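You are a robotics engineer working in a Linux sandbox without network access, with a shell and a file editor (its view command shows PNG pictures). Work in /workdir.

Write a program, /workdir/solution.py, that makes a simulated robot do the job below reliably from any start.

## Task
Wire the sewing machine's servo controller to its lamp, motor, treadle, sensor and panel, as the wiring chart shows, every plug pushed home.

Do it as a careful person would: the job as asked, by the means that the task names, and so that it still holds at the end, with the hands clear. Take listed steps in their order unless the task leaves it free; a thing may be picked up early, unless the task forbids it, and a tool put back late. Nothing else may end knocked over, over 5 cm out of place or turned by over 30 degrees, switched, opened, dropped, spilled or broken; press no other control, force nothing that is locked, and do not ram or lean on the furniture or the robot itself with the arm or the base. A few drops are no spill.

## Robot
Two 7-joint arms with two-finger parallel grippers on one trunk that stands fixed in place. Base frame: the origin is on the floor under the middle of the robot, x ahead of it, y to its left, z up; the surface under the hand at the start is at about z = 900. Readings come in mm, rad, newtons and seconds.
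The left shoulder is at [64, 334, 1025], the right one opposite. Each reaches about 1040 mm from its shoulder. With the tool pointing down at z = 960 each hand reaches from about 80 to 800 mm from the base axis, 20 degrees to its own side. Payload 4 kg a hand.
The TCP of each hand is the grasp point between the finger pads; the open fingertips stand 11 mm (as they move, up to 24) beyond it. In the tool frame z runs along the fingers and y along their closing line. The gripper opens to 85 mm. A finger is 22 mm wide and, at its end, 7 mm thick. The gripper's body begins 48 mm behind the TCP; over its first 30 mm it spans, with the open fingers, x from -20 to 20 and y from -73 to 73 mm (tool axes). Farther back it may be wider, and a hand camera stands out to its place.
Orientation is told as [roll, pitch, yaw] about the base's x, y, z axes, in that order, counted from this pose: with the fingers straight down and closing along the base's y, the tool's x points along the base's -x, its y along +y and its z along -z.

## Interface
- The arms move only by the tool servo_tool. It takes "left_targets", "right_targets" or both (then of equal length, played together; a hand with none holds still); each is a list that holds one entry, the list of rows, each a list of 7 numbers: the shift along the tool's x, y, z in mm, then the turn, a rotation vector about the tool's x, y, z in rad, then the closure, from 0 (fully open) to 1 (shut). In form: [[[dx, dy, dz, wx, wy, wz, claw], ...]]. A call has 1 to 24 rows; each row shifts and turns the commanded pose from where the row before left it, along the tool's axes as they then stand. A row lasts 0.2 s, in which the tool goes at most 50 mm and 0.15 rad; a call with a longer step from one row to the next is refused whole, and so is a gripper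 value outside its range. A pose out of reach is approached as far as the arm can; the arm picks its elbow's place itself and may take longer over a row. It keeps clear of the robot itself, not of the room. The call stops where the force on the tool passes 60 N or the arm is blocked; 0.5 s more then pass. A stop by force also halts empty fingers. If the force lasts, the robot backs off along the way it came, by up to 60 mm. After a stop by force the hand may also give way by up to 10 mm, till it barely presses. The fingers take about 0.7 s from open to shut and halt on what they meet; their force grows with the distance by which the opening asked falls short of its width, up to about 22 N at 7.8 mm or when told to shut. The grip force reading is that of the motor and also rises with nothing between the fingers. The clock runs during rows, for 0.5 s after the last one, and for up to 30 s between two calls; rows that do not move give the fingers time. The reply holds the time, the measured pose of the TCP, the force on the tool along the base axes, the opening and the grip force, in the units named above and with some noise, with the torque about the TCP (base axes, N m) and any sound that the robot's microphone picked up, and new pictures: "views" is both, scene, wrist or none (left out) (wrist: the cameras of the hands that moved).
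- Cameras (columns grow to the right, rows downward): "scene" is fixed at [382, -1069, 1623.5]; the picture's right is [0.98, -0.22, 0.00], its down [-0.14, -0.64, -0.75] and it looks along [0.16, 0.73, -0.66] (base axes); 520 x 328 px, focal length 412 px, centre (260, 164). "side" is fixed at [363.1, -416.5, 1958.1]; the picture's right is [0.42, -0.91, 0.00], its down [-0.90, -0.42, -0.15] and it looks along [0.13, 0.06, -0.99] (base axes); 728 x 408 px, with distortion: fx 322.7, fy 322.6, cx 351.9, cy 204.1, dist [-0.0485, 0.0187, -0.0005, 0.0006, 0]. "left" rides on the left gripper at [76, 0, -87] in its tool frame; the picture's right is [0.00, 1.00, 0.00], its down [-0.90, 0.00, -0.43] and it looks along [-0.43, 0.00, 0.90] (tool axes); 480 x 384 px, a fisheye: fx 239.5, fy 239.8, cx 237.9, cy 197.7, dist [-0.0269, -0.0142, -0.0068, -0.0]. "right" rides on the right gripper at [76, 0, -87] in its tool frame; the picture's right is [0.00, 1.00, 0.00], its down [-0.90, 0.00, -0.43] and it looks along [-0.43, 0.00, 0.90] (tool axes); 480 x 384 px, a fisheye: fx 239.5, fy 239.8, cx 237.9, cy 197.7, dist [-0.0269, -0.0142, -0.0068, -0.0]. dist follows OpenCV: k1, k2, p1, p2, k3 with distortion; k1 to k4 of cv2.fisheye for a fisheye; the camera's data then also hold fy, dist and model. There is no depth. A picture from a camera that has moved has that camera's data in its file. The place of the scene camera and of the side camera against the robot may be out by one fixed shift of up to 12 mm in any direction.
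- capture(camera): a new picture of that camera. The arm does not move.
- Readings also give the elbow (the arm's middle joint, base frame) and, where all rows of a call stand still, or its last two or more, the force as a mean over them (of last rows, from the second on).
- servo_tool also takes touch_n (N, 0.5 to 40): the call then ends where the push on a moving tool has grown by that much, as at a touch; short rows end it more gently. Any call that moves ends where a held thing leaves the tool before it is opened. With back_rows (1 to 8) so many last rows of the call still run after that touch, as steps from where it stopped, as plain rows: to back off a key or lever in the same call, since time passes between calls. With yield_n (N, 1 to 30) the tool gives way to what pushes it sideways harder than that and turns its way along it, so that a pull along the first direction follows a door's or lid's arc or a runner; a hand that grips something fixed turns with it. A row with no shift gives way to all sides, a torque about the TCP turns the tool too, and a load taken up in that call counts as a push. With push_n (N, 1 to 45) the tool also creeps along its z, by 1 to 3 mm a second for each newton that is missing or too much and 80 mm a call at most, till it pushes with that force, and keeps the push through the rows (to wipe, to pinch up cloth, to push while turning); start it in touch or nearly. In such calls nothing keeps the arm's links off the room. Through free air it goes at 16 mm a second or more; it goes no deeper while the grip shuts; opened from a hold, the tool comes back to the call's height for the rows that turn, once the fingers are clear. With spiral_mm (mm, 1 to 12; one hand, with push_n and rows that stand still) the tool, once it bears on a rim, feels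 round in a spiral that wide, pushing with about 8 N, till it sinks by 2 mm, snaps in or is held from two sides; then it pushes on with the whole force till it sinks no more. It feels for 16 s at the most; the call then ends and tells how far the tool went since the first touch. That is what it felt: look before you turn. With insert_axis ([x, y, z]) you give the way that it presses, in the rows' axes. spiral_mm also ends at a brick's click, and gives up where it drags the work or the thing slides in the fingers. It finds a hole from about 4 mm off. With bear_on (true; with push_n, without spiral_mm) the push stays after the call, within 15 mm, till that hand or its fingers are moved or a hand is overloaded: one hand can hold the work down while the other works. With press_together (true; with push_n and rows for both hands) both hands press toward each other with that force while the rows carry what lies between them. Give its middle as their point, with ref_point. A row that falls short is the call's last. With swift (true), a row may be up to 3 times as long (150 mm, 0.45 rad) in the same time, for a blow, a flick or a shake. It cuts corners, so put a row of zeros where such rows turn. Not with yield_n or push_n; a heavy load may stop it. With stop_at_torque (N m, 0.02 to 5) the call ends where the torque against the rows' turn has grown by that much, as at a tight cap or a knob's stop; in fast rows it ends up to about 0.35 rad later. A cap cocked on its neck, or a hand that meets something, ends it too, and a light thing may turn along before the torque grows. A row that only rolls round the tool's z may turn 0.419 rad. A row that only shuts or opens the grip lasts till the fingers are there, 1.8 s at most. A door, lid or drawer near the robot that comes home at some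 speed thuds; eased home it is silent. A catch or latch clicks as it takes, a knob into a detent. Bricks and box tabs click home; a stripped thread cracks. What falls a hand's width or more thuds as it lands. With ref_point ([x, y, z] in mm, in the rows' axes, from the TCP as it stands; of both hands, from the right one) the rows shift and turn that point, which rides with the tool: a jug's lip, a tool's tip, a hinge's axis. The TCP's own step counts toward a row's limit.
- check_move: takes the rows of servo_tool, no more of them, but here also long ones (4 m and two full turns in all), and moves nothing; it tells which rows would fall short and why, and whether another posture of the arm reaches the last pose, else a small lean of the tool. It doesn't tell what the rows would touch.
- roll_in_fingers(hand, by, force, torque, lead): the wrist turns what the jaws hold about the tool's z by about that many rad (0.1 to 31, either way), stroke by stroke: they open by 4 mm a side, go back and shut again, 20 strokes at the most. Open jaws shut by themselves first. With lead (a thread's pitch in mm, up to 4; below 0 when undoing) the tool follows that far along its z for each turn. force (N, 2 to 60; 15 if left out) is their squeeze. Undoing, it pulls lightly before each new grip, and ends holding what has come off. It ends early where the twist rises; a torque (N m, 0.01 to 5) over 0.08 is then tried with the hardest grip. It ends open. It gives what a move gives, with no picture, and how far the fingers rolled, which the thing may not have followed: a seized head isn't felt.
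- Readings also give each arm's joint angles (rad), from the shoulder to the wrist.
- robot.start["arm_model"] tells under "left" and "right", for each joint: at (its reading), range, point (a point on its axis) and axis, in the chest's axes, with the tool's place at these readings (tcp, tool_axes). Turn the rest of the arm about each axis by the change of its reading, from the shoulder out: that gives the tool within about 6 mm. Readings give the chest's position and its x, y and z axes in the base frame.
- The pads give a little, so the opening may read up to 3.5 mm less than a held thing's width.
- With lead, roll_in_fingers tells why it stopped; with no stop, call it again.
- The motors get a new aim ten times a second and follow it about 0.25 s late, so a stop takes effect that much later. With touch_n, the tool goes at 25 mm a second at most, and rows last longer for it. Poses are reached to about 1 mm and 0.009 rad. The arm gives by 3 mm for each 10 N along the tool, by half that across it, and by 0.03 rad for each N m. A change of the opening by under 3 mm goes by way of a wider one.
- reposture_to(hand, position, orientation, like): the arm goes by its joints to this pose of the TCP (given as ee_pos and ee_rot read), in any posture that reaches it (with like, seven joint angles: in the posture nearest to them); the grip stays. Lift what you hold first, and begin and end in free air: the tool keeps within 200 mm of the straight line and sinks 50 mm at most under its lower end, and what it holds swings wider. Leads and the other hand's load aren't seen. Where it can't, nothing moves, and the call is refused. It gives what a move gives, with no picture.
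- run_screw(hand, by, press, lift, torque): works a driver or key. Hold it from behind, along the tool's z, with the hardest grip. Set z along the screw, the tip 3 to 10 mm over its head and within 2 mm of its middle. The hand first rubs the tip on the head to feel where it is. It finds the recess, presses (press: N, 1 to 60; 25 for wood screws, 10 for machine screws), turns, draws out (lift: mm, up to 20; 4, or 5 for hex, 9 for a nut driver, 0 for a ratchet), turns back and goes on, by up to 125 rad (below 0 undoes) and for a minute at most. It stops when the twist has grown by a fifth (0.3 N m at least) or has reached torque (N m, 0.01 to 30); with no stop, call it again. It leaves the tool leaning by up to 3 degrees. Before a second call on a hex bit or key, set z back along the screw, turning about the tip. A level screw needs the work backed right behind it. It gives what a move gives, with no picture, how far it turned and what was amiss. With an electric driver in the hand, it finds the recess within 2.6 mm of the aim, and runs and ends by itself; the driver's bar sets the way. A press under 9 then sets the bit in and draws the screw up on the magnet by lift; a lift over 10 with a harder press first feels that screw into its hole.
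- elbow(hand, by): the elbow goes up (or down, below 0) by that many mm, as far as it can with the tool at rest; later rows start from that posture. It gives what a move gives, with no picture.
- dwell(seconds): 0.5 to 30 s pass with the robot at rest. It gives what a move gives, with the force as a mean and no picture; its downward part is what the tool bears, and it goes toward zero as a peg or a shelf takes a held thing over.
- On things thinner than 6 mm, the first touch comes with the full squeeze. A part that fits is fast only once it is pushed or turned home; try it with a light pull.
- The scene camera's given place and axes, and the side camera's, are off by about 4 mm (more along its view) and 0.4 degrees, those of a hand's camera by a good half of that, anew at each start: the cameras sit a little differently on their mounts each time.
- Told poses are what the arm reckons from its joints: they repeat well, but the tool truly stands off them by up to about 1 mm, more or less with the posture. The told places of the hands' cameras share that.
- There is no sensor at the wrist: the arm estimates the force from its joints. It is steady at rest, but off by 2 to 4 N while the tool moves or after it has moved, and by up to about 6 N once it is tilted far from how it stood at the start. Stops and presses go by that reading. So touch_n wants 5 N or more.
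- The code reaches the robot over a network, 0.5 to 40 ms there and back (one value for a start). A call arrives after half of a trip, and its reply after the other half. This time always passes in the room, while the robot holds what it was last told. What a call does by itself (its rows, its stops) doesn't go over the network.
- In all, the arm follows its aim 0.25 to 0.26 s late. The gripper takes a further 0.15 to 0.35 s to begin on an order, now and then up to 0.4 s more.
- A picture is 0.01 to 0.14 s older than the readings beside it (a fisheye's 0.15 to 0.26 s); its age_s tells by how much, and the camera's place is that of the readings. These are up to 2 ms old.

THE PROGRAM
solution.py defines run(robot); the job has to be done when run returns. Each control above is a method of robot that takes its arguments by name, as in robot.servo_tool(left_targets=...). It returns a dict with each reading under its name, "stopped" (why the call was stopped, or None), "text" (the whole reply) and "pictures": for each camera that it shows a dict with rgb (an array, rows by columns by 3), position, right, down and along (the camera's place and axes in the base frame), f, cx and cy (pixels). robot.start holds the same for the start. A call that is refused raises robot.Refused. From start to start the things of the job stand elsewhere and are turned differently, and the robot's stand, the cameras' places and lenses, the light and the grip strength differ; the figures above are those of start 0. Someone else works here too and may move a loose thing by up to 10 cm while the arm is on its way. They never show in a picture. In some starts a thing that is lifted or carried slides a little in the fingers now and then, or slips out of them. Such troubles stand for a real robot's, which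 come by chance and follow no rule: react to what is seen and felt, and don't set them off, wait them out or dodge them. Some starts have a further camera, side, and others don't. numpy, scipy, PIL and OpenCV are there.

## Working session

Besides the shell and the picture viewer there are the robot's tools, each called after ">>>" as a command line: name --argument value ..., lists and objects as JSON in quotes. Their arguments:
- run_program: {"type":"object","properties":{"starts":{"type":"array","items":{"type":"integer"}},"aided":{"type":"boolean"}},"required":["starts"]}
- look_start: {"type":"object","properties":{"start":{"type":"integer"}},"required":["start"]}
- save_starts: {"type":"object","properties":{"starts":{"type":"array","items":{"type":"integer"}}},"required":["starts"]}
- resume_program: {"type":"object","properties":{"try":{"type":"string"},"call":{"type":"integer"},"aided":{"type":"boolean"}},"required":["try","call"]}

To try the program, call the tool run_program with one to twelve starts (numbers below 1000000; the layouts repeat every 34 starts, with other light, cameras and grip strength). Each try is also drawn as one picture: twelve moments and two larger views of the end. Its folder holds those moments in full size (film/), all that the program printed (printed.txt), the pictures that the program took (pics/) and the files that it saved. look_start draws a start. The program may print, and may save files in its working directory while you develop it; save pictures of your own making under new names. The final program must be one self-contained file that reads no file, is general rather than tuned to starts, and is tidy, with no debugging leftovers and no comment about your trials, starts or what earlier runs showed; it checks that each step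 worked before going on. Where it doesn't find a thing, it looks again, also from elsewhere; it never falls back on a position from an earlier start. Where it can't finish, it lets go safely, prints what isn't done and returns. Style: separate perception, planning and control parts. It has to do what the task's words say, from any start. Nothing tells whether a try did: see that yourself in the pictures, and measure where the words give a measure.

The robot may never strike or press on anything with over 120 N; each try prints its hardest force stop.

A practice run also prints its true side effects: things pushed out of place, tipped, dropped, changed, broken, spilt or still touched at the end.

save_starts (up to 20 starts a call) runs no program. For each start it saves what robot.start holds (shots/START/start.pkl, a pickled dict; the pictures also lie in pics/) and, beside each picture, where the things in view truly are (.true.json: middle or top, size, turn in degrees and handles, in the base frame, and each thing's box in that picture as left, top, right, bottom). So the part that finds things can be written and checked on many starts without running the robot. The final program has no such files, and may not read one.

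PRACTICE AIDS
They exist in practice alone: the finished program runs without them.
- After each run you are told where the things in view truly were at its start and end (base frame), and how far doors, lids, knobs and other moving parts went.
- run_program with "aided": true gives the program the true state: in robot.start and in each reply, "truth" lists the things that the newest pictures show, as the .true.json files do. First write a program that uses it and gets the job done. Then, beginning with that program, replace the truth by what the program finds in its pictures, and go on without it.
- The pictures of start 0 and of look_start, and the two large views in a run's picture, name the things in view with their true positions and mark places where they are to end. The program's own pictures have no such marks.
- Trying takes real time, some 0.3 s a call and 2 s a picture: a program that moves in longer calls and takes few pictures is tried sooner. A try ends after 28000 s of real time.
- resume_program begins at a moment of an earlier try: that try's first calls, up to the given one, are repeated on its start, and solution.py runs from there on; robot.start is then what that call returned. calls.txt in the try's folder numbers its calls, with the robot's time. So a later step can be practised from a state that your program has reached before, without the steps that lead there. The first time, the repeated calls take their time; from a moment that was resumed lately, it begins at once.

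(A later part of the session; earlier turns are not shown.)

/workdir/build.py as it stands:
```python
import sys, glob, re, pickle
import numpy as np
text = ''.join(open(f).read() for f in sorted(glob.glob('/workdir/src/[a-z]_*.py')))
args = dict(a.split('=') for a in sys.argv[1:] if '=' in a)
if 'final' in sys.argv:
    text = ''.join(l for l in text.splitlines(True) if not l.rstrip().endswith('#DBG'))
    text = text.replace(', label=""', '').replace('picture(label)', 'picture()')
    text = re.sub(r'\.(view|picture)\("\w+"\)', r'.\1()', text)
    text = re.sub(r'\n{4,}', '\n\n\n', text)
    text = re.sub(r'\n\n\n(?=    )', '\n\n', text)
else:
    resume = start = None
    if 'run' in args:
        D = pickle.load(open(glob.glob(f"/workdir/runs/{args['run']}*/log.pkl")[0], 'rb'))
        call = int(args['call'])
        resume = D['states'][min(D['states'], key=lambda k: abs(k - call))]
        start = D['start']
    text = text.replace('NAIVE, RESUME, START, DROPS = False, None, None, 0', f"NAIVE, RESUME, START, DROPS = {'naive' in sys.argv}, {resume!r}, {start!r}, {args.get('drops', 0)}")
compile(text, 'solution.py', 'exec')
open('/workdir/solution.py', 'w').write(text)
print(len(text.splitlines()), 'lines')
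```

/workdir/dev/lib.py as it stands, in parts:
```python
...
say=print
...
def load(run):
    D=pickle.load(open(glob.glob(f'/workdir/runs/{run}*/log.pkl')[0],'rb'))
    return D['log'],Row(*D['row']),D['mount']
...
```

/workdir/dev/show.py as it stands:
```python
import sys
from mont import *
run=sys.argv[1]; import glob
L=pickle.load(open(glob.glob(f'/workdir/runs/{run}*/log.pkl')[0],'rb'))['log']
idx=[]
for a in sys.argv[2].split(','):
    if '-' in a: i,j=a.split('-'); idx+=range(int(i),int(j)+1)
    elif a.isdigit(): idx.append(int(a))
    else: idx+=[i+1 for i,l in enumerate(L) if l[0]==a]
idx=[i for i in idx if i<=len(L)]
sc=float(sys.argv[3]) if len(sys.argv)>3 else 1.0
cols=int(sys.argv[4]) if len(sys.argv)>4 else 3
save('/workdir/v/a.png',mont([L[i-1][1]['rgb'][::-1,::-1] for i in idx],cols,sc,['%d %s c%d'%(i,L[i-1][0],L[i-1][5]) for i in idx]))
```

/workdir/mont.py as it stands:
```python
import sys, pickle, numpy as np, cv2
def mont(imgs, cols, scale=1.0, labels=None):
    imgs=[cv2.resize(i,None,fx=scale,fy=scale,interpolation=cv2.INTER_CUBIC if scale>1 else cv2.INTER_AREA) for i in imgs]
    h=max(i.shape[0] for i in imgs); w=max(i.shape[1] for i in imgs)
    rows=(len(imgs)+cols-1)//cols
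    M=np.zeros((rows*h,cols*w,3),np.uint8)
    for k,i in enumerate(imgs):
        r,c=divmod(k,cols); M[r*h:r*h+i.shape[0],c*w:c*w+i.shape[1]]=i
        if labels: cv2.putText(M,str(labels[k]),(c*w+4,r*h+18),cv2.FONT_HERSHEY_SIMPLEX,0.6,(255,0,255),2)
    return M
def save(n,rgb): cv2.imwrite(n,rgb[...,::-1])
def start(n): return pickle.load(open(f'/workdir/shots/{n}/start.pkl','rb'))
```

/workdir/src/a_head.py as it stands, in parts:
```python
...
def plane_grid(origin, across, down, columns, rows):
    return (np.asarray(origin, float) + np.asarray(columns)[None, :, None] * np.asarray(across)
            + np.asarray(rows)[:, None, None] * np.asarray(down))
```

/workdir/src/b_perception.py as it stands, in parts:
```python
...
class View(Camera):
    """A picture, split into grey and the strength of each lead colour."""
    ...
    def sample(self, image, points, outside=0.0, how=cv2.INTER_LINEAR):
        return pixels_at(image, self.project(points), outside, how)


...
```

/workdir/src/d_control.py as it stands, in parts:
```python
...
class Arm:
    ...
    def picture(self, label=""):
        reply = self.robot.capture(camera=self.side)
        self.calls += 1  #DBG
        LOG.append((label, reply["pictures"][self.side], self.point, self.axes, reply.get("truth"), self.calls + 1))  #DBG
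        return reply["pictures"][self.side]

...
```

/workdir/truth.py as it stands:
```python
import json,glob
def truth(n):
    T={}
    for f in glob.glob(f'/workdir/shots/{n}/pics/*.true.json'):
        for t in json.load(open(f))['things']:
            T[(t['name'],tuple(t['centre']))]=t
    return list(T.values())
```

View /workdir/v/a.png

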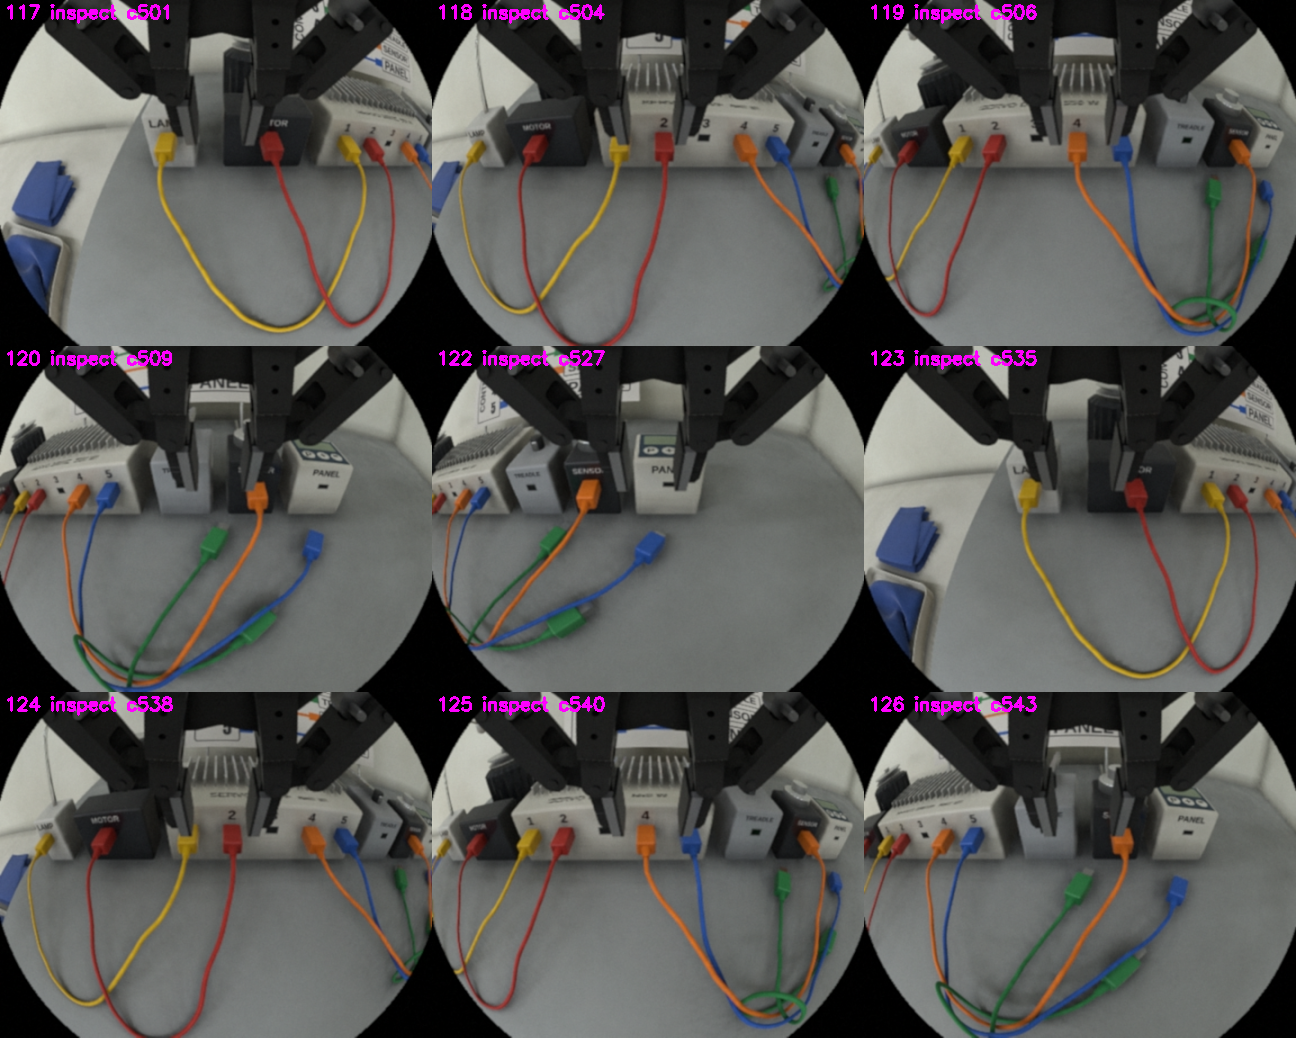

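```bash
cd /workdir && sed -i "s#glob.glob(f'/workdir/runs/{run}\*/log.pkl')\[0\]#sorted(glob.glob(f'/workdir/runs/{run}*/log.pkl'))[0]#" dev/show.py dev/lib.py && sed -i 's#glob.glob(f"/workdir/runs/{args\[.run.\]}\*/log.pkl")\[0\]#sorted(glob.glob(f"/workdir/runs/{args[chr(114)+chr(117)+chr(110)]}*/log.pkl"))[0]#' build.py && cat > dev/log.sh <<'EOF'
#!/bin/bash
# usage: log.sh RUN PATTERN
grep -E "${2:-JOB|TROUBLE|STOP|>>|TUG|NOSNAP|SWING|caught|grasp|UNSEAT}" /workdir/runs/$1/say.txt | sed -E 's/\(right hand\): the force on the tool changed by as much as was asked[^[]*/touch /; s/ +/ /g; s/\[ /[/g; s/the right arm: //; s/ retreat 0//' | cut -c1-150
EOF
chmod +x dev/log.sh; dev/log.sh 012_start33 | head -90
```

```text
[43 #11] JOB orange sensor [174.9 -190.6] 4
[56 #14] grasp 2998 29 entry [-21. -0. 3.7] h 11.5 retreat 46 merit 4.1 spot [179. -239.2]
[94 #18] JOB blue panel [110.3 -38.4] 25
[104 #21] grasp 5158 40 entry [-3. -0. 1.3] h 8.7 merit 6.0 spot [95. -74.5]
[144 #24] JOB blue port 5 [144.7 -71.6] 73
[156 #27] grasp 187 31 entry [-3. -0. 1.2] h 8.7 merit 6.0 spot [203. -72.2]
[184 #29] JOB orange port 4 [112.6 -213.6] 45
[192 #32] grasp 12950 23 entry [-3. -0. 0.7] h 9.2 retreat 16 merit 6.0 spot [179. -135.3]
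[224 #34] JOB yellow port 1 [124.7 80.3] 18
[231 #37] grasp 2087 41 entry [-3. 0. 0.9] h 8.7 merit 6.0 spot [131. 35.1]
[258 #40] JOB red port 2 [61.6 255.7] -12
[270 #43] grasp 1826 41 entry [-3. -0. 1.3] h 8.7 merit 6.0 spot [83. 207.]
[305 #46] JOB red motor [48.7 303.5] 49
[315 #49] TUG 0 20 entry [-12. -0. 0.8] h 8.7 merit 2.5 spot [116. 314.9]
[322 #49] TROUBLE the red plug has to be dragged into the open
[331 #51] JOB yellow lamp [131.5 172.1] 57
[338 #54] grasp 1908 31 entry [-3. -0. 0.7] h 8.7 merit 6.0 spot [107. 125.]
[370 #56] JOB green port 3 [21.7 -182. ] 68
[381 #59] TUG 8556 3 entry [-50. -0. 0.6] h 8.7 merit -12.7 spot [130. -191.9]
[388 #59] TROUBLE the green plug has to be dragged into the open
[389 #59] STOP c278 stopped in row 4 touch [585.1 -515.8 911.1] [0.3 -0.7 -0.3] 3.2
[389 #59] TROUBLE in put_down stopped in row 4 touch 
[397 #61] JOB green port 3 [16.2 -164.4] 65
[406 #64] TROUBLE there is no room for the hand at the green plug
[411 #65] JOB red motor [113.6 321.2] 63
[424 #68] grasp 1230 27 entry [-3. -0. 1.] h 8.7 merit 6.0 spot [167. 320.]
[454 #70] JOB green port 3 [17.1 -164. ] 65
[464 #73] TROUBLE there is no room for the hand at the green plug
[471 #74] JOB green port 3 [16. -163.3] 65
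[480 #77] TROUBLE there is no room for the hand at the green plug
[486 #78] JOB green port 3 [17.7 -163.2] 65
[493 #81] TROUBLE there is no room for the hand at the green plug
[498 #82] JOB green port 3 [16.7 -163.2] 65
[506 #85] TROUBLE there is no room for the hand at the green plug
[512 #86] JOB green port 3 [15.4 -163.4] 65
[521 #89] TROUBLE there is no room for the hand at the green plug
[526 #90] JOB green port 3 [17.9 -163.7] 65
[534 #93] TUG 6549 1 entry [-35. -0. 0.7] h 8.7 merit -15.9 spot [115. -163.7]
[539 #93] STOP c409 stopped in row 4 touch [608.9 -466.3 919.2] [-1.7 1.2 1.9] 44.7
[539 #93] TROUBLE stopped in row 4 touch 
[543 #94] JOB green treadle [23.8 -211.6] 49
[553 #97] TUG 8784 3 entry [-50. -0. 0.7] h 8.7 merit -12.9 spot [130. -187.5]
[559 #97] TROUBLE the green plug has to be dragged into the open
[561 #97] STOP c426 stopped in row 4 touch [586. -513.7 911. ] [3. -1.6 0.5] 3.2
[561 #97] TROUBLE in put_down stopped in row 4 touch 
[569 #99] JOB green port 3 [16.8 -166.9] 65
[576 #102] TROUBLE there is no room for the hand at the green plug
[581 #103] JOB green treadle [24. -209.7] 50
[590 #106] TUG 8432 3 entry [-50. -0. 1.2] h 8.7 merit -12.9 spot [130. -187.]
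[597 #106] TROUBLE the green plug has to be dragged into the open
[598 #106] STOP c458 stopped in row 3 touch [588.1 -516.4 908.9] [2.2 -0.7 1.4] 2.9
[598 #106] TROUBLE in put_down stopped in row 3 touch 
[606 #108] JOB green port 3 [17.7 -165. ] 64
[613 #111] TUG 6481 1 entry [-22. -0. 0.9] h 8.7 merit -15.4 spot [102. -165.9]
[618 #111] STOP c476 stopped in row 4 touch [614.3 -455.5 920.4] [-0.1 1.7 0.5] 44.7
[618 #111] TROUBLE stopped in row 4 touch 
[622 #112] JOB green treadle [23.4 -209.3] 50
[630 #115] TUG 8582 2 entry [-50. -0. 0.8] h 8.7 merit -14.6 spot [130. -186.7]
[637 #115] TROUBLE the green plug has to be dragged into the open
[646 #116] >> heard: pop
[655 #118] UNSEATED port 1
[657 #119] UNSEATED port 5
[659 #120] UNSEATED sensor
[670 #120] >> heard: pop
[682 #122] UNSEATED panel
[682 #122] TROUBLE a plug had come out
[698 #126] UNSEATED sensor
[698 #126] TROUBLE a plug had come out
[712 #130] JOB blue panel [55.7 -319.3] -30
[724 #133] grasp 2128 27 entry [-3. 0. 0.2] h 9.6 merit 6.0 spot [95. -354.9]
[763 #139] JOB green port 3 [28.5 -221.7] -25
[773 #142] grasp 5454 24 entry [-39. -0. 4.] h 8.7 retreat 8 merit 3.6 spot [83. -163.]
[824 #149] JOB green treadle [146.1 -237.3] -107
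[835 #152] TUG 3178 30 entry [-3. 0. 1.] h 8.7 merit -3.8 spot [186.9 -235.9]
[845 #152] TROUBLE the green plug has to be dragged into the open
[867 #157] JOB green treadle [181.1 -229.3] -126
[879 #160] TUG 2854 30 entry [-3. 0. 1.] h 8.7 merit 0.1 spot [223.9 -227.8]
[888 #160] TROUBLE the green plug has to be dragged into the open
[909 #165] JOB green treadle [218.3 -221.9] -137
[919 #168] TUG 2407 30 entry [-22. -0. 1.1] h 8.7 merit -0.7 spot [173.5 -230.3]
[928 #168] TROUBLE the green plug has to be dragged into the open
[950 #173] JOB green treadle [180.1 -243.2] -122
[960 #176] TUG 2895 30 entry [-3. 0. 0.8] h 8.7 merit 0.1 spot [210. -219.]
[970 #176] TROUBLE the green plug has to be dragged into the open
[991 #181] JOB green treadle [210.5 -224.1] -136
[1001 #184] TUG 2478 30 entry [-12. 0. 1.] h 8.7 merit -0.3 spot [216.1 -264.8]
[1011 #184] TROUBLE the green plug has to be dragged into the open
[1033 #189] JOB green treadle [210.4 -258.2] -131
[1044 #192] TUG 2479 30 entry [-22. 0. 0.9] h 8.7 merit -0.7 spot [209.5 -194. ]
[1053 #192] TROUBLE the green plug has to be dragged into the open
```

```bash
cd /workdir && export PYTHONPATH=/workdir/dev:$PYTHONPATH && python dev/show.py 012_start33 11,14,17,18,22,23,24,29,32,34,59,60 0.7 4
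```

```text
(no output)
```

View /workdir/v/a.png

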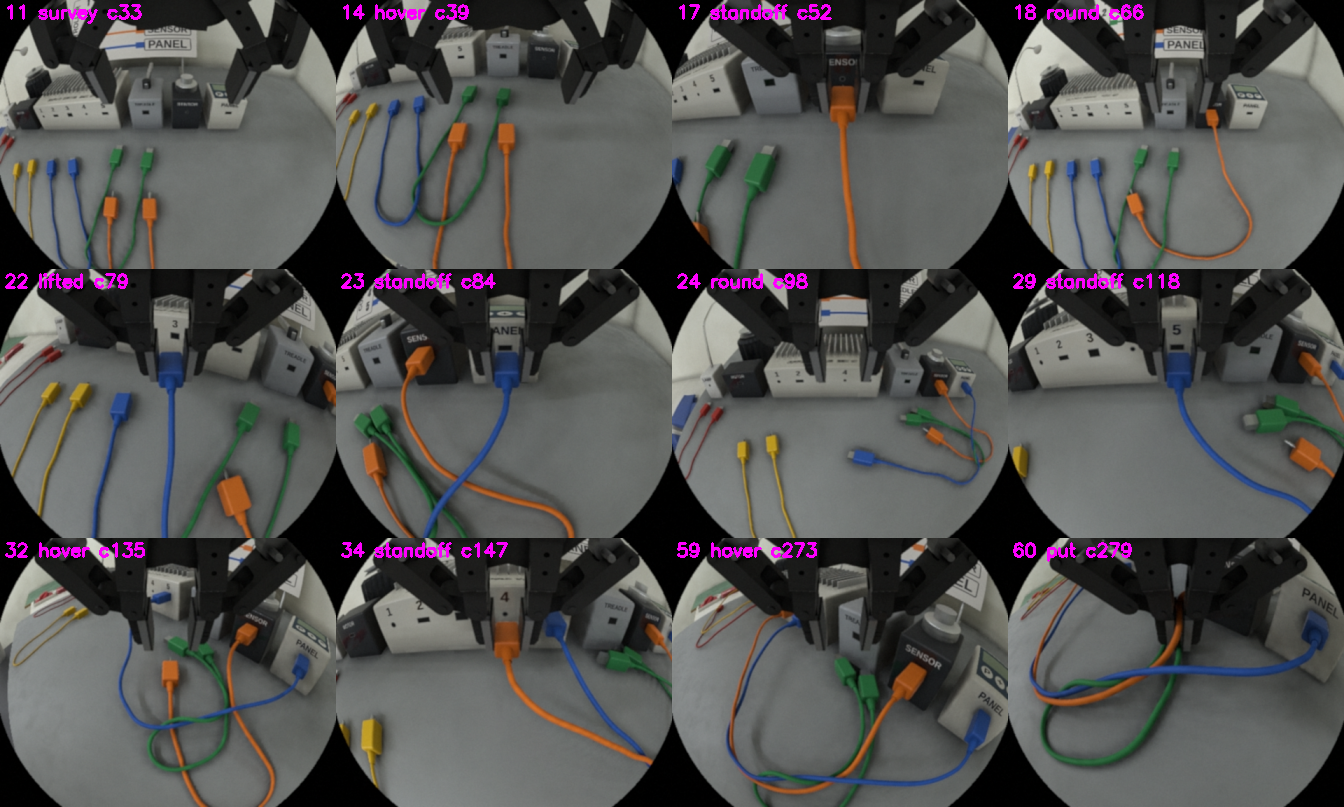

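```bash
cd /workdir && dev/log.sh 012_start13 "JOB|TROUBLE|>>|UNSEAT" | grep -v "dragged into" | head -48 | cut -c1-90; echo; dev/log.sh 012_start22 "JOB" | tr '\n' ';'
```

```text
[41 #11] JOB orange sensor [202.5 -184.7] -2
[91 #18] JOB blue panel [85.2 -84.8] 29
[136 #24] JOB blue port 5 [114.6 -32.8] 56
[173 #29] JOB orange port 4 [148.3 -114.7] 68
[214 #35] JOB green port 3 [91.3 -134.4] 54
[223 #38] TROUBLE the green plug is not where it was
[227 #39] JOB green treadle [24.4 -171.2] 44
[251 #45] JOB yellow port 1 [96.4 123.3] 36
[285 #51] JOB red port 2 [105.1 274.4] -18
[328 #57] JOB red motor [85.3 319.9] 58
[367 #62] JOB yellow lamp [130.9 173.8] 35
[414 #68] JOB green treadle [62. -110.8] 70
[437 #73] JOB green port 3 [29.2 -83.2] -4
[459 #77] >> heard: pop
[468 #79] UNSEATED port 1
[470 #80] UNSEATED port 5
[476 #82] TROUBLE a plug had come out
[496 #86] JOB blue port 5 [36.3 -74.9] -4
[514 #89] TROUBLE stopped in row 3 touch 
[536 #93] JOB blue port 5 [30.6 -71.8] 8
[596 #103] JOB green port 3 [27.5 -32.1] 15
[609 #106] TROUBLE stopped in row 3 touch 
[633 #110] JOB green treadle [76.7 -80.3] 62
[653 #113] TROUBLE in put_down stopped in row 8 touch 
[678 #118] JOB green port 3 [27.9 -16.4] 33
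[691 #121] TROUBLE stopped in row 3 touch 
[711 #125] JOB green treadle [65.8 -68.3] -100
[732 #128] TROUBLE in put_down stopped in row 11 touch 
[734 #129] >> heard: pop
[747 #132] UNSEATED port 5
[752 #134] TROUBLE a plug had come out
[776 #138] JOB blue port 5 [37.5 -67.5] 28
[792 #141] TROUBLE stopped in row 5 touch 
[810 #145] JOB blue port 5 [38.6 -68.5] 1
[824 #148] TROUBLE stopped in row 3 touch 
[846 #152] JOB blue port 5 [39.3 -68.6] 0
[859 #155] TROUBLE stopped in row 3 touch 
[883 #159] JOB blue port 5 [41.2 -70.6] -5
[902 #162] TROUBLE stopped in row 3 touch 
[923 #166] JOB blue port 5 [43.2 -58.3] 23
[938 #169] TROUBLE stopped in row 3 touch 
[958 #173] JOB green treadle [81.5 -38.9] 62
[978 #176] TROUBLE stopped in row 3 touch 
[1003 #180] JOB green port 3 [50.6 22.1] 55
[1042 #188] JOB blue port 5 [42.4 -72.7] 0
[1061 #191] TROUBLE stopped in row 3 touch 
[1084 #195] JOB blue port 5 [45.6 -60.1] 9
[1103 #198] TROUBLE stopped in row 3 touch 

[44 #11] JOB green treadle [124.3 -174.8] -13;[90 #17] JOB orange port 4 [98.1 -280.9] 0;[138 #23] JOB orange sensor [133.4 -297. ] -53;[172 #28] JOB blue panel [67.6 -14.9] -6;[227 #34] JOB blue port 5 [76.6 -24.8] 63;[267 #40] JOB green port 3 [30.5 -67.8] 27;[288 #45] JOB yellow port 1 [127.8 84.5] -28;[322 #51] JOB red port 2 [61.1 201.2] -21;[365 #57] JOB yellow lamp [57.2 163.9] 17;[403 #62] JOB red motor [36.8 250.3] 26;[437 #67] JOB green port 3 [32.9 -65.8] 26;[457 #72] JOB green port 3 [33.1 -65.6] 27;[478 #77] JOB green port 3 [34.7 -66.6] 18;[500 #83] JOB green port 3 [46. -54.4] 20;[557 #96] JOB blue port 5 [63.4 -74.9] -11;[609 #106] JOB green port 3 [66.6 -14.8] 23;[649 #114] JOB green port 3 [87.8 31.7] 30;
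```

```bash
cd /workdir && export PYTHONPATH=/workdir/dev:$PYTHONPATH && python - <<'EOF'
from lib import *
ims=[];lab=[]
for run,idx in (('012_start13',(11,24,35,39,45,71,76,86)),('012_start22',(17,28,34,43))):
    L,row,mount=load(run)
    for i in idx: ims.append(L[i-1][1]['rgb'][::-1,::-1]); lab.append('%s %d %s'%(run[9:],i,L[i-1][0]))
save('/workdir/v/a.png',mont(ims,4,0.7,lab))
EOF
```

```text
(no output)
```

View /workdir/v/a.png

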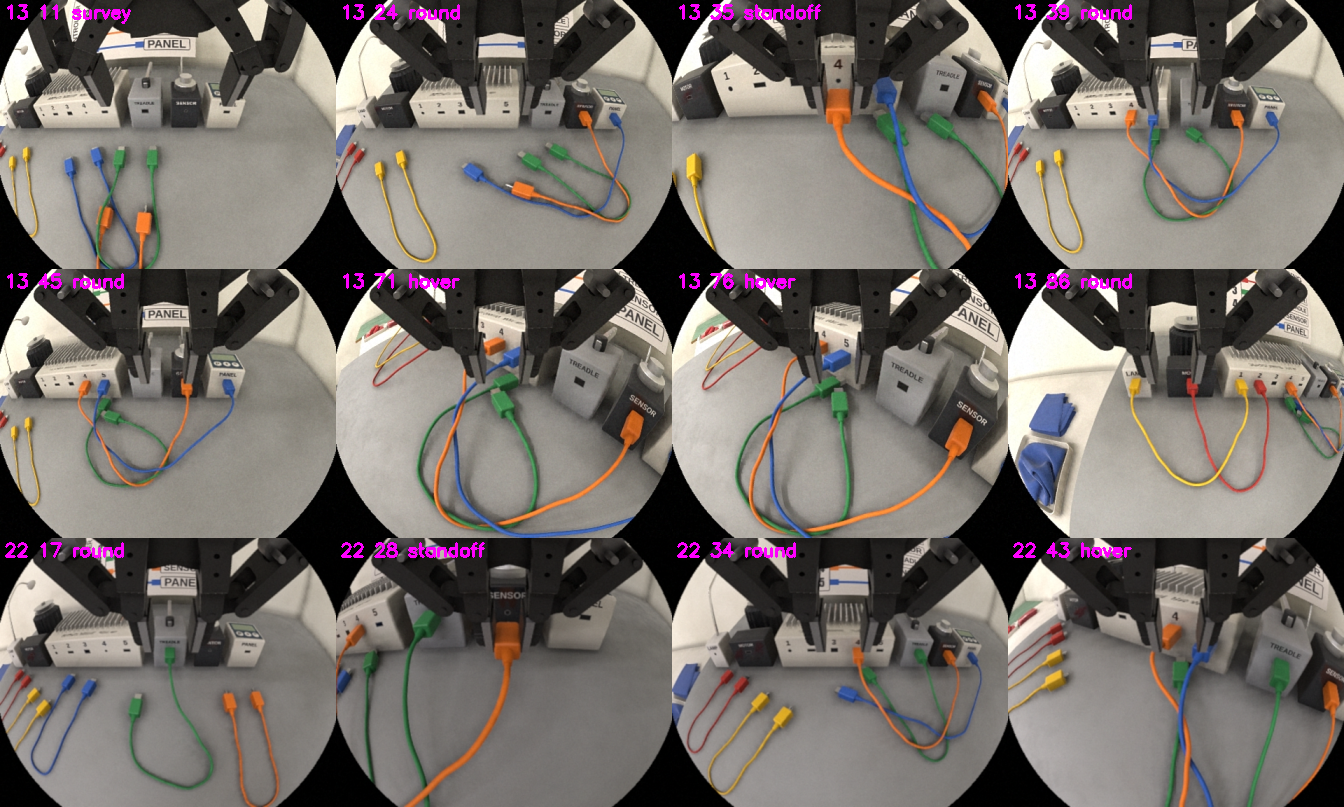

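```bash
cd /workdir && dev/log.sh 012_start13 . | awk -F'[][ ]' '$2>=437 && $2<=615' | grep -vE "seat|socket|ready" | cut -c1-130; echo; dev/log.sh 012_start26 . | awk -F'[][ ]' '$2>=470 && $2<=545' | cut -c1-130
```

```text
[437 #73] JOB green port 3 [29.2 -83.2] -4
[444 #76] hover [40.4 -117.8 -39.1] [-0.7 -0. 49.7] 1.0 [1.0, 0.99, 0.99]
[444 #76] TUG 7318 16 entry [-50. -0. 0.5] h 8.7 merit 1.0 spot [142. -141.7]
[451 #76] shut 3.2 [-1. 0.1 0.7] [0.2 -0.2 -0.4]
[451 #76] TROUBLE the green plug has to be dragged into the open
[459 #77] >> heard: pop
[468 #79] UNSEATED port 1
[470 #80] UNSEATED port 5
[476 #82] TROUBLE a plug had come out
[496 #86] JOB blue port 5 [36.3 -74.9] -4
[505 #89] hover [36.7 -77.7 -39.1] [0.2 -0. 10.3] 0.73 [0.98, 0.91, 0.72]
[505 #89] grasp 11059 11 entry [-3. -3.9 16. ] h 11.7 sweeps retreat 38 merit 3.3 spot [95. -5.7]
[514 #89] STOP c395 stopped in row 3 touch [604.8 -395.7 918.1] [-1.6 -0.4 2. ] 26.7
[514 #89] TROUBLE stopped in row 3 touch 
[536 #93] JOB blue port 5 [30.6 -71.8] 8
[546 #96] hover [30.3 -73. -39.2] [0.1 0.3 15.8] 0.8 [0.97, 0.89, 0.81]
[546 #96] grasp 11299 11 entry [-3.1 -4. 16. ] h 11.6 sweeps retreat 20 merit 3.3 spot [83. -1.]
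[556 #97] shut 19.2 [-0.4 -0.3 1.9] [0.4 0.1 -0.2]
[561 #98] grip 18.9 [8.2 0.3 0.1] [0.2 6.8 0.6] 1.0
[565 #99] grip 18.9 [-0.5 -0.2 0.3] [0.2 0.1 -0.5] 0.8
[574 #99] push 5.3/3 2.4/9 1.4/12 -2.3/11* -2.3/16 [-16.5 1.7 3. ] [2.3 -0.3 -0.5] 
[596 #103] JOB green port 3 [27.5 -32.1] 15
[604 #106] hover [27.9 -31.7 -39.1] [-0.5 -0.2 25.9] 0.84 [0.98, 0.93]
[604 #106] TUG 8733 8 entry [-50. -0. 0.6] h 8.7 merit -12.9 spot [130. 4.3]
[609 #106] STOP c477 stopped in row 3 touch [568.2 -373.1 922.2] [-1.1 0.5 2.6] 26.7
[609 #106] TROUBLE stopped in row 3 touch 

[479 #73] grip 19.3 [-0. -0.4 0.5] [0.1 -3.7 -0. ] 0.97
[479 #73] socket [0. -1. 1.5] 0.85
[481 #73] ready [-3.2 -0.4 -0.2]
[486 #73] push 5.7/2 2.5/9 1.4/11 -1.8/9* -1.9/13 -1.9/17 [-17.2 -2.2 0.9] [1.9 1.1 -1. ] 
[494 #74] seat motor [1.1 -1. 0.2] 0.98
[494 #74] seat lamp [1. -0.7 -0.2] 0.8
[496 #75] seat port 2 [-0.7 0.1 -0.1] 0.83
[496 #75] seat port 1 [-0.3 -0.6 -0.1] 0.68
[496 #75] UNSEATED port 1
[499 #76] seat port 4 [-0.8 -0. -0.1] 1.0
[499 #76] seat port 3 [0.3 -0. -0.1] 0.55
[499 #76] seat port 5 [-0.3 0.3 -0.1] 0.6
[501 #77] seat treadle [-1.2 0.6 -0.1] 0.59
[501 #77] UNSEATED treadle
[501 #77] seat sensor [-5.8 1.4 -0. ] 0.65
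[501 #77] UNSEATED sensor
[508 #77] shut 18.8 [-0.8 -1.4 2. ] [-1. -0.3 -0.3]
[510 #77] >> heard: pop
[510 #78] grip 18.8 [5.6 -0.2 -1.1] [-0.5 -2.9 -0.1] 0.98
[510 #78] socket None 0.37
[511 #78] ready [-3.2 0.3 0.4]
[516 #78] push 10.3/4 2.9/11 0.1/12* 0.1/16 [-16.3 2.8 3.5] [-0.1 0.9 -0.2] 
[522 #79] seat panel [-1.2 1.8 -0.1] 0.8
[522 #79] TROUBLE a plug had come out
[532 #80] seat motor [2.4 -1.3 0.2] 0.87
[532 #80] seat lamp [3. -0.4 -0.1] 0.66
[536 #81] seat port 2 [-0.2 0.6 -0.1] 1.0
[538 #82] seat port 4 [-0.8 0.5 -0.1] 1.0
[538 #82] seat port 3 [0.5 0.5 -0. ] 0.53
[538 #82] seat port 5 [-0.5 0.7 -0.1] 0.61
[538 #82] UNSEATED port 5
[541 #83] seat sensor [-1.9 0.7 0. ] 0.64
[541 #83] UNSEATED sensor
[543 #84] seat panel [-1.2 1.8 -0.1] 0.88
[543 #84] TROUBLE a plug had come out
```

```bash
cd /workdir && export PYTHONPATH=/workdir/dev:$PYTHONPATH && python - <<'EOF'
from lib import *
import collections
seen=collections.defaultdict(list)
for n in range(34):
    S=start(n); seen[tuple(np.round(S['right_joint angles'],1).tolist()),tuple(np.round(S['right_ee_pos'],-1).tolist()),tuple(np.round(S['left_ee_pos'],-1).tolist())].append(n)
for k,v in seen.items(): print(k,v)
print(np.array(S['arm_model']['right']['range']))
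EOF
dev/log.sh 012_start3 . | awk -F'[][ ]' '$2>=225 && $2<=262' | cut -c1-130; dev/log.sh 012_start15 . | awk -F'[][ ]' '$2>=358 && $2<=392' | cut -c1-130
```

```text
((-1.0, -0.1, -0.5, 1.6, -0.0, 1.6, -2.6), (300.0, -450.0, 1160.0), (460.0, -50.0, 1160.0)) [0]
((-0.6, -0.1, -0.2, 1.4, -0.0, 1.8, -2.7), (310.0, -440.0, 1200.0), (370.0, -60.0, 1160.0)) [1]
((0.0, 0.2, 0.6, 1.3, -0.1, 1.7, -2.6), (410.0, -500.0, 1160.0), (370.0, -60.0, 1160.0)) [2]
((-0.0, 0.2, 0.7, 1.4, -0.1, 1.7, -2.5), (380.0, -530.0, 1160.0), (370.0, -70.0, 1160.0)) [3]
((-0.5, -0.0, 0.0, 1.5, 0.0, 1.6, -2.6), (330.0, -480.0, 1160.0), (370.0, -40.0, 1230.0)) [4]
((0.0, 0.1, 0.6, 1.4, -0.1, 1.6, -2.6), (380.0, -490.0, 1160.0), (460.0, -20.0, 1160.0)) [5]
((-1.2, -0.2, -0.7, 1.4, -0.2, 1.9, -2.7), (290.0, -360.0, 1230.0), (370.0, -60.0, 1180.0)) [6]
((-1.3, -0.3, -0.6, 1.5, -0.2, 1.9, -2.5), (260.0, -380.0, 1220.0), (460.0, -40.0, 1160.0)) [7]
((-1.2, -0.3, -0.5, 1.4, -0.2, 2.0, -2.5), (250.0, -390.0, 1240.0), (370.0, -60.0, 1160.0)) [8]
((-1.3, -0.3, -0.7, 1.5, -0.2, 1.9, -2.6), (270.0, -370.0, 1220.0), (460.0, -0.0, 1160.0)) [9]
((0.0, 0.1, 0.5, 1.4, -0.1, 1.6, -2.6), (390.0, -490.0, 1160.0), (370.0, -50.0, 1220.0)) [10]
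((0.6, 0.1, 1.1, 1.4, -0.1, 1.7, -2.7), (400.0, -430.0, 1160.0), (460.0, -30.0, 1160.0)) [11]
((-2.0, -0.2, -1.5, 1.5, -0.2, 1.7, -2.6), (350.0, -410.0, 1160.0), (460.0, -20.0, 1160.0)) [12]
((-0.0, 0.0, 0.6, 1.4, -0.0, 1.8, -2.6), (340.0, -500.0, 1200.0), (380.0, -10.0, 1230.0)) [13]
((1.2, 0.3, 1.9, 1.4, -0.3, 1.9, -2.5), (360.0, -410.0, 1210.0), (370.0, -50.0, 1210.0)) [14]
((-0.0, 0.1, 0.6, 1.3, -0.0, 1.7, -2.6), (360.0, -490.0, 1190.0), (460.0, -40.0, 1160.0)) [15]
((-1.9, -0.2, -1.3, 1.4, -0.2, 1.7, -2.6), (340.0, -430.0, 1180.0), (460.0, -20.0, 1160.0)) [16]
((-1.0, -0.1, -0.5, 1.6, -0.0, 1.6, -2.6), (300.0, -450.0, 1160.0), (370.0, -70.0, 1160.0)) [17]
((-1.2, -0.3, -0.6, 1.4, -0.2, 1.9, -2.5), (260.0, -380.0, 1230.0), (370.0, -50.0, 1190.0)) [18]
((0.0, 0.0, 0.2, 1.4, -0.0, 1.7, -2.9), (370.0, -400.0, 1190.0), (370.0, -60.0, 1160.0)) [19]
((0.1, 0.2, 0.7, 1.3, -0.1, 1.7, -2.6), (420.0, -500.0, 1160.0), (460.0, -10.0, 1160.0)) [20]
((-0.6, -0.1, -0.2, 1.4, -0.0, 1.8, -2.7), (310.0, -450.0, 1200.0), (460.0, -20.0, 1160.0)) [21]
((0.1, 0.1, 0.6, 1.4, -0.0, 1.6, -2.7), (380.0, -480.0, 1160.0), (380.0, -10.0, 1220.0)) [22]
((0.1, 0.1, 0.7, 1.4, -0.1, 1.6, -2.6), (380.0, -500.0, 1160.0), (460.0, -10.0, 1160.0)) [23]
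((-0.0, 0.1, 0.4, 1.4, -0.0, 1.6, -2.7), (380.0, -460.0, 1160.0), (370.0, -60.0, 1160.0)) [24]
((1.6, -0.4, 1.0, 1.4, 0.3, 1.9, 2.6), (320.0, -330.0, 1210.0), (370.0, -50.0, 1210.0)) [25]
((-0.4, -0.0, 0.0, 1.4, -0.0, 1.8, -2.8), (330.0, -430.0, 1210.0), (460.0, -30.0, 1160.0)) [26]
((-0.0, -0.0, 0.2, 1.4, 0.0, 1.8, -2.9), (360.0, -410.0, 1190.0), (460.0, -30.0, 1180.0)) [27]
((-0.5, -0.1, -0.1, 1.4, -0.0, 1.7, -2.8), (330.0, -430.0, 1190.0), (460.0, -20.0, 1160.0)) [28]
((-0.4, -0.0, -0.1, 1.5, -0.0, 1.7, -2.8), (340.0, -420.0, 1180.0), (460.0, -50.0, 1160.0)) [29]
((-1.0, -0.1, -0.4, 1.5, -0.0, 1.7, -2.6), (290.0, -460.0, 1180.0), (460.0, -30.0, 1160.0)) [30]
((-1.3, -0.1, -0.8, 1.6, -0.1, 1.6, -2.6), (310.0, -440.0, 1160.0), (370.0, -60.0, 1160.0)) [31]
((-0.0, 0.1, 0.6, 1.4, -0.1, 1.6, -2.6), (380.0, -500.0, 1160.0), (460.0, -10.0, 1160.0)) [32]
((0.0, 0.2, 0.7, 1.4, -0.1, 1.7, -2.5), (380.0, -520.0, 1160.0), (460.0, -30.0, 1160.0)) [33]
[[-3.05  3.05]
 [-2.2   2.2 ]
 [-3.05  3.05]
 [ 0.03  2.53]
 [-3.05  3.05]
 [-2.04  2.04]
 [-3.05  3.05]]
[238 #38] grip 18.8 [0.5 0.1 0. ] [0. -0.6 0.7] 0.94
[238 #38] socket [0. 0.3 0.4] 0.99
[242 #38] ready [-2.2 -0.2 0.6]
[246 #38] push 7.4/8 7.2/21 7.1/24 7.2/26 [-26.2 2.1 3.2] [-7.2 -2. -0.7] NOSNAP
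[250 #39] grip 18.8 [-0.3 -0.1 -0.1] [0. -0. -0.1] 0.91
[250 #39] socket [0. 0.4 0.6] 0.99
[251 #39] ready [-3.2 0.3 0. ]
[255 #39] push 5.7/2 3.2/11 0.1/10* -0.5/12 -0.5/17 [-16.9 2.5 -0.7] [0.5 0.3 -1.3] 
[358 #56] grip 18.9 [0.5 0.1 -0.5] [-0.2 -1. 0.3] 0.98
[372 #57] grip 18.9 [0.2 0.1 0. ] [-0.2 -0.4 0.3] 0.97
[372 #57] socket [-0. -0.2 0.2] 0.99
[374 #57] ready [-3.1 -0.5 -0.3]
[376 #57] push 8.8/7 8.6/16 [-16.4 3.9 4.3] [-8.6 -1.5 -0.7] NOSNAP
[380 #58] grip 18.9 [0.1 -0.3 -0.1] [0.1 -0.1 0.1] 0.95
[380 #58] socket [0. 0.2 0.3] 0.99
[383 #58] ready [-3. 0.1 -0.7]
[387 #58] push 6.5/4 2.1/9 0.1/13* 0.1/17 [-17.4 3.7 -0.5] [-0.1 0.2 -1.7] 
```

```bash
cd /workdir && export PYTHONPATH=/workdir/dev:$PYTHONPATH && python - <<'EOF'
from lib import *
L,row,mount=load('012_start13')
ims=[]
for i in (39,):
  l=L[i-1]; V=View(l[1],mount); pt,ax=l[2:4]
  for x in (11,18):
    ys=np.arange(90,-90,-0.3); zs=np.arange(-100,15,0.3)
    P=plane_grid(pt+x*ax[:,0],ax[:,1],ax[:,2],ys,zs)
    im=np.stack([V.sample(V.picture['rgb'][...,k].astype(np.float32),P) for k in range(3)],-1)
    im=(255*(im/255)**0.6).astype(np.uint8).copy()
    for y in range(-80,81,10): cv2.line(im,(int((90-y)/.3),0),(int((90-y)/.3),8 if y%20 else 2000),(0,255,255),1); y%20 or cv2.putText(im,str(y),(int((90-y)/.3)+2,376),0,0.4,(255,0,255))
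    for z in range(-100,11,10): cv2.line(im,(0,int((z+100)/.3)),(2000 if z%20==0 else 10,int((z+100)/.3)),(0,255,255),1); cv2.putText(im,str(z),(2,int((z+100)/.3)-2),0,0.4,(255,0,255))
    ims.append(im)
save('/workdir/v/a.png',mont(ims,2))
EOF
```

```text
(no output)
```

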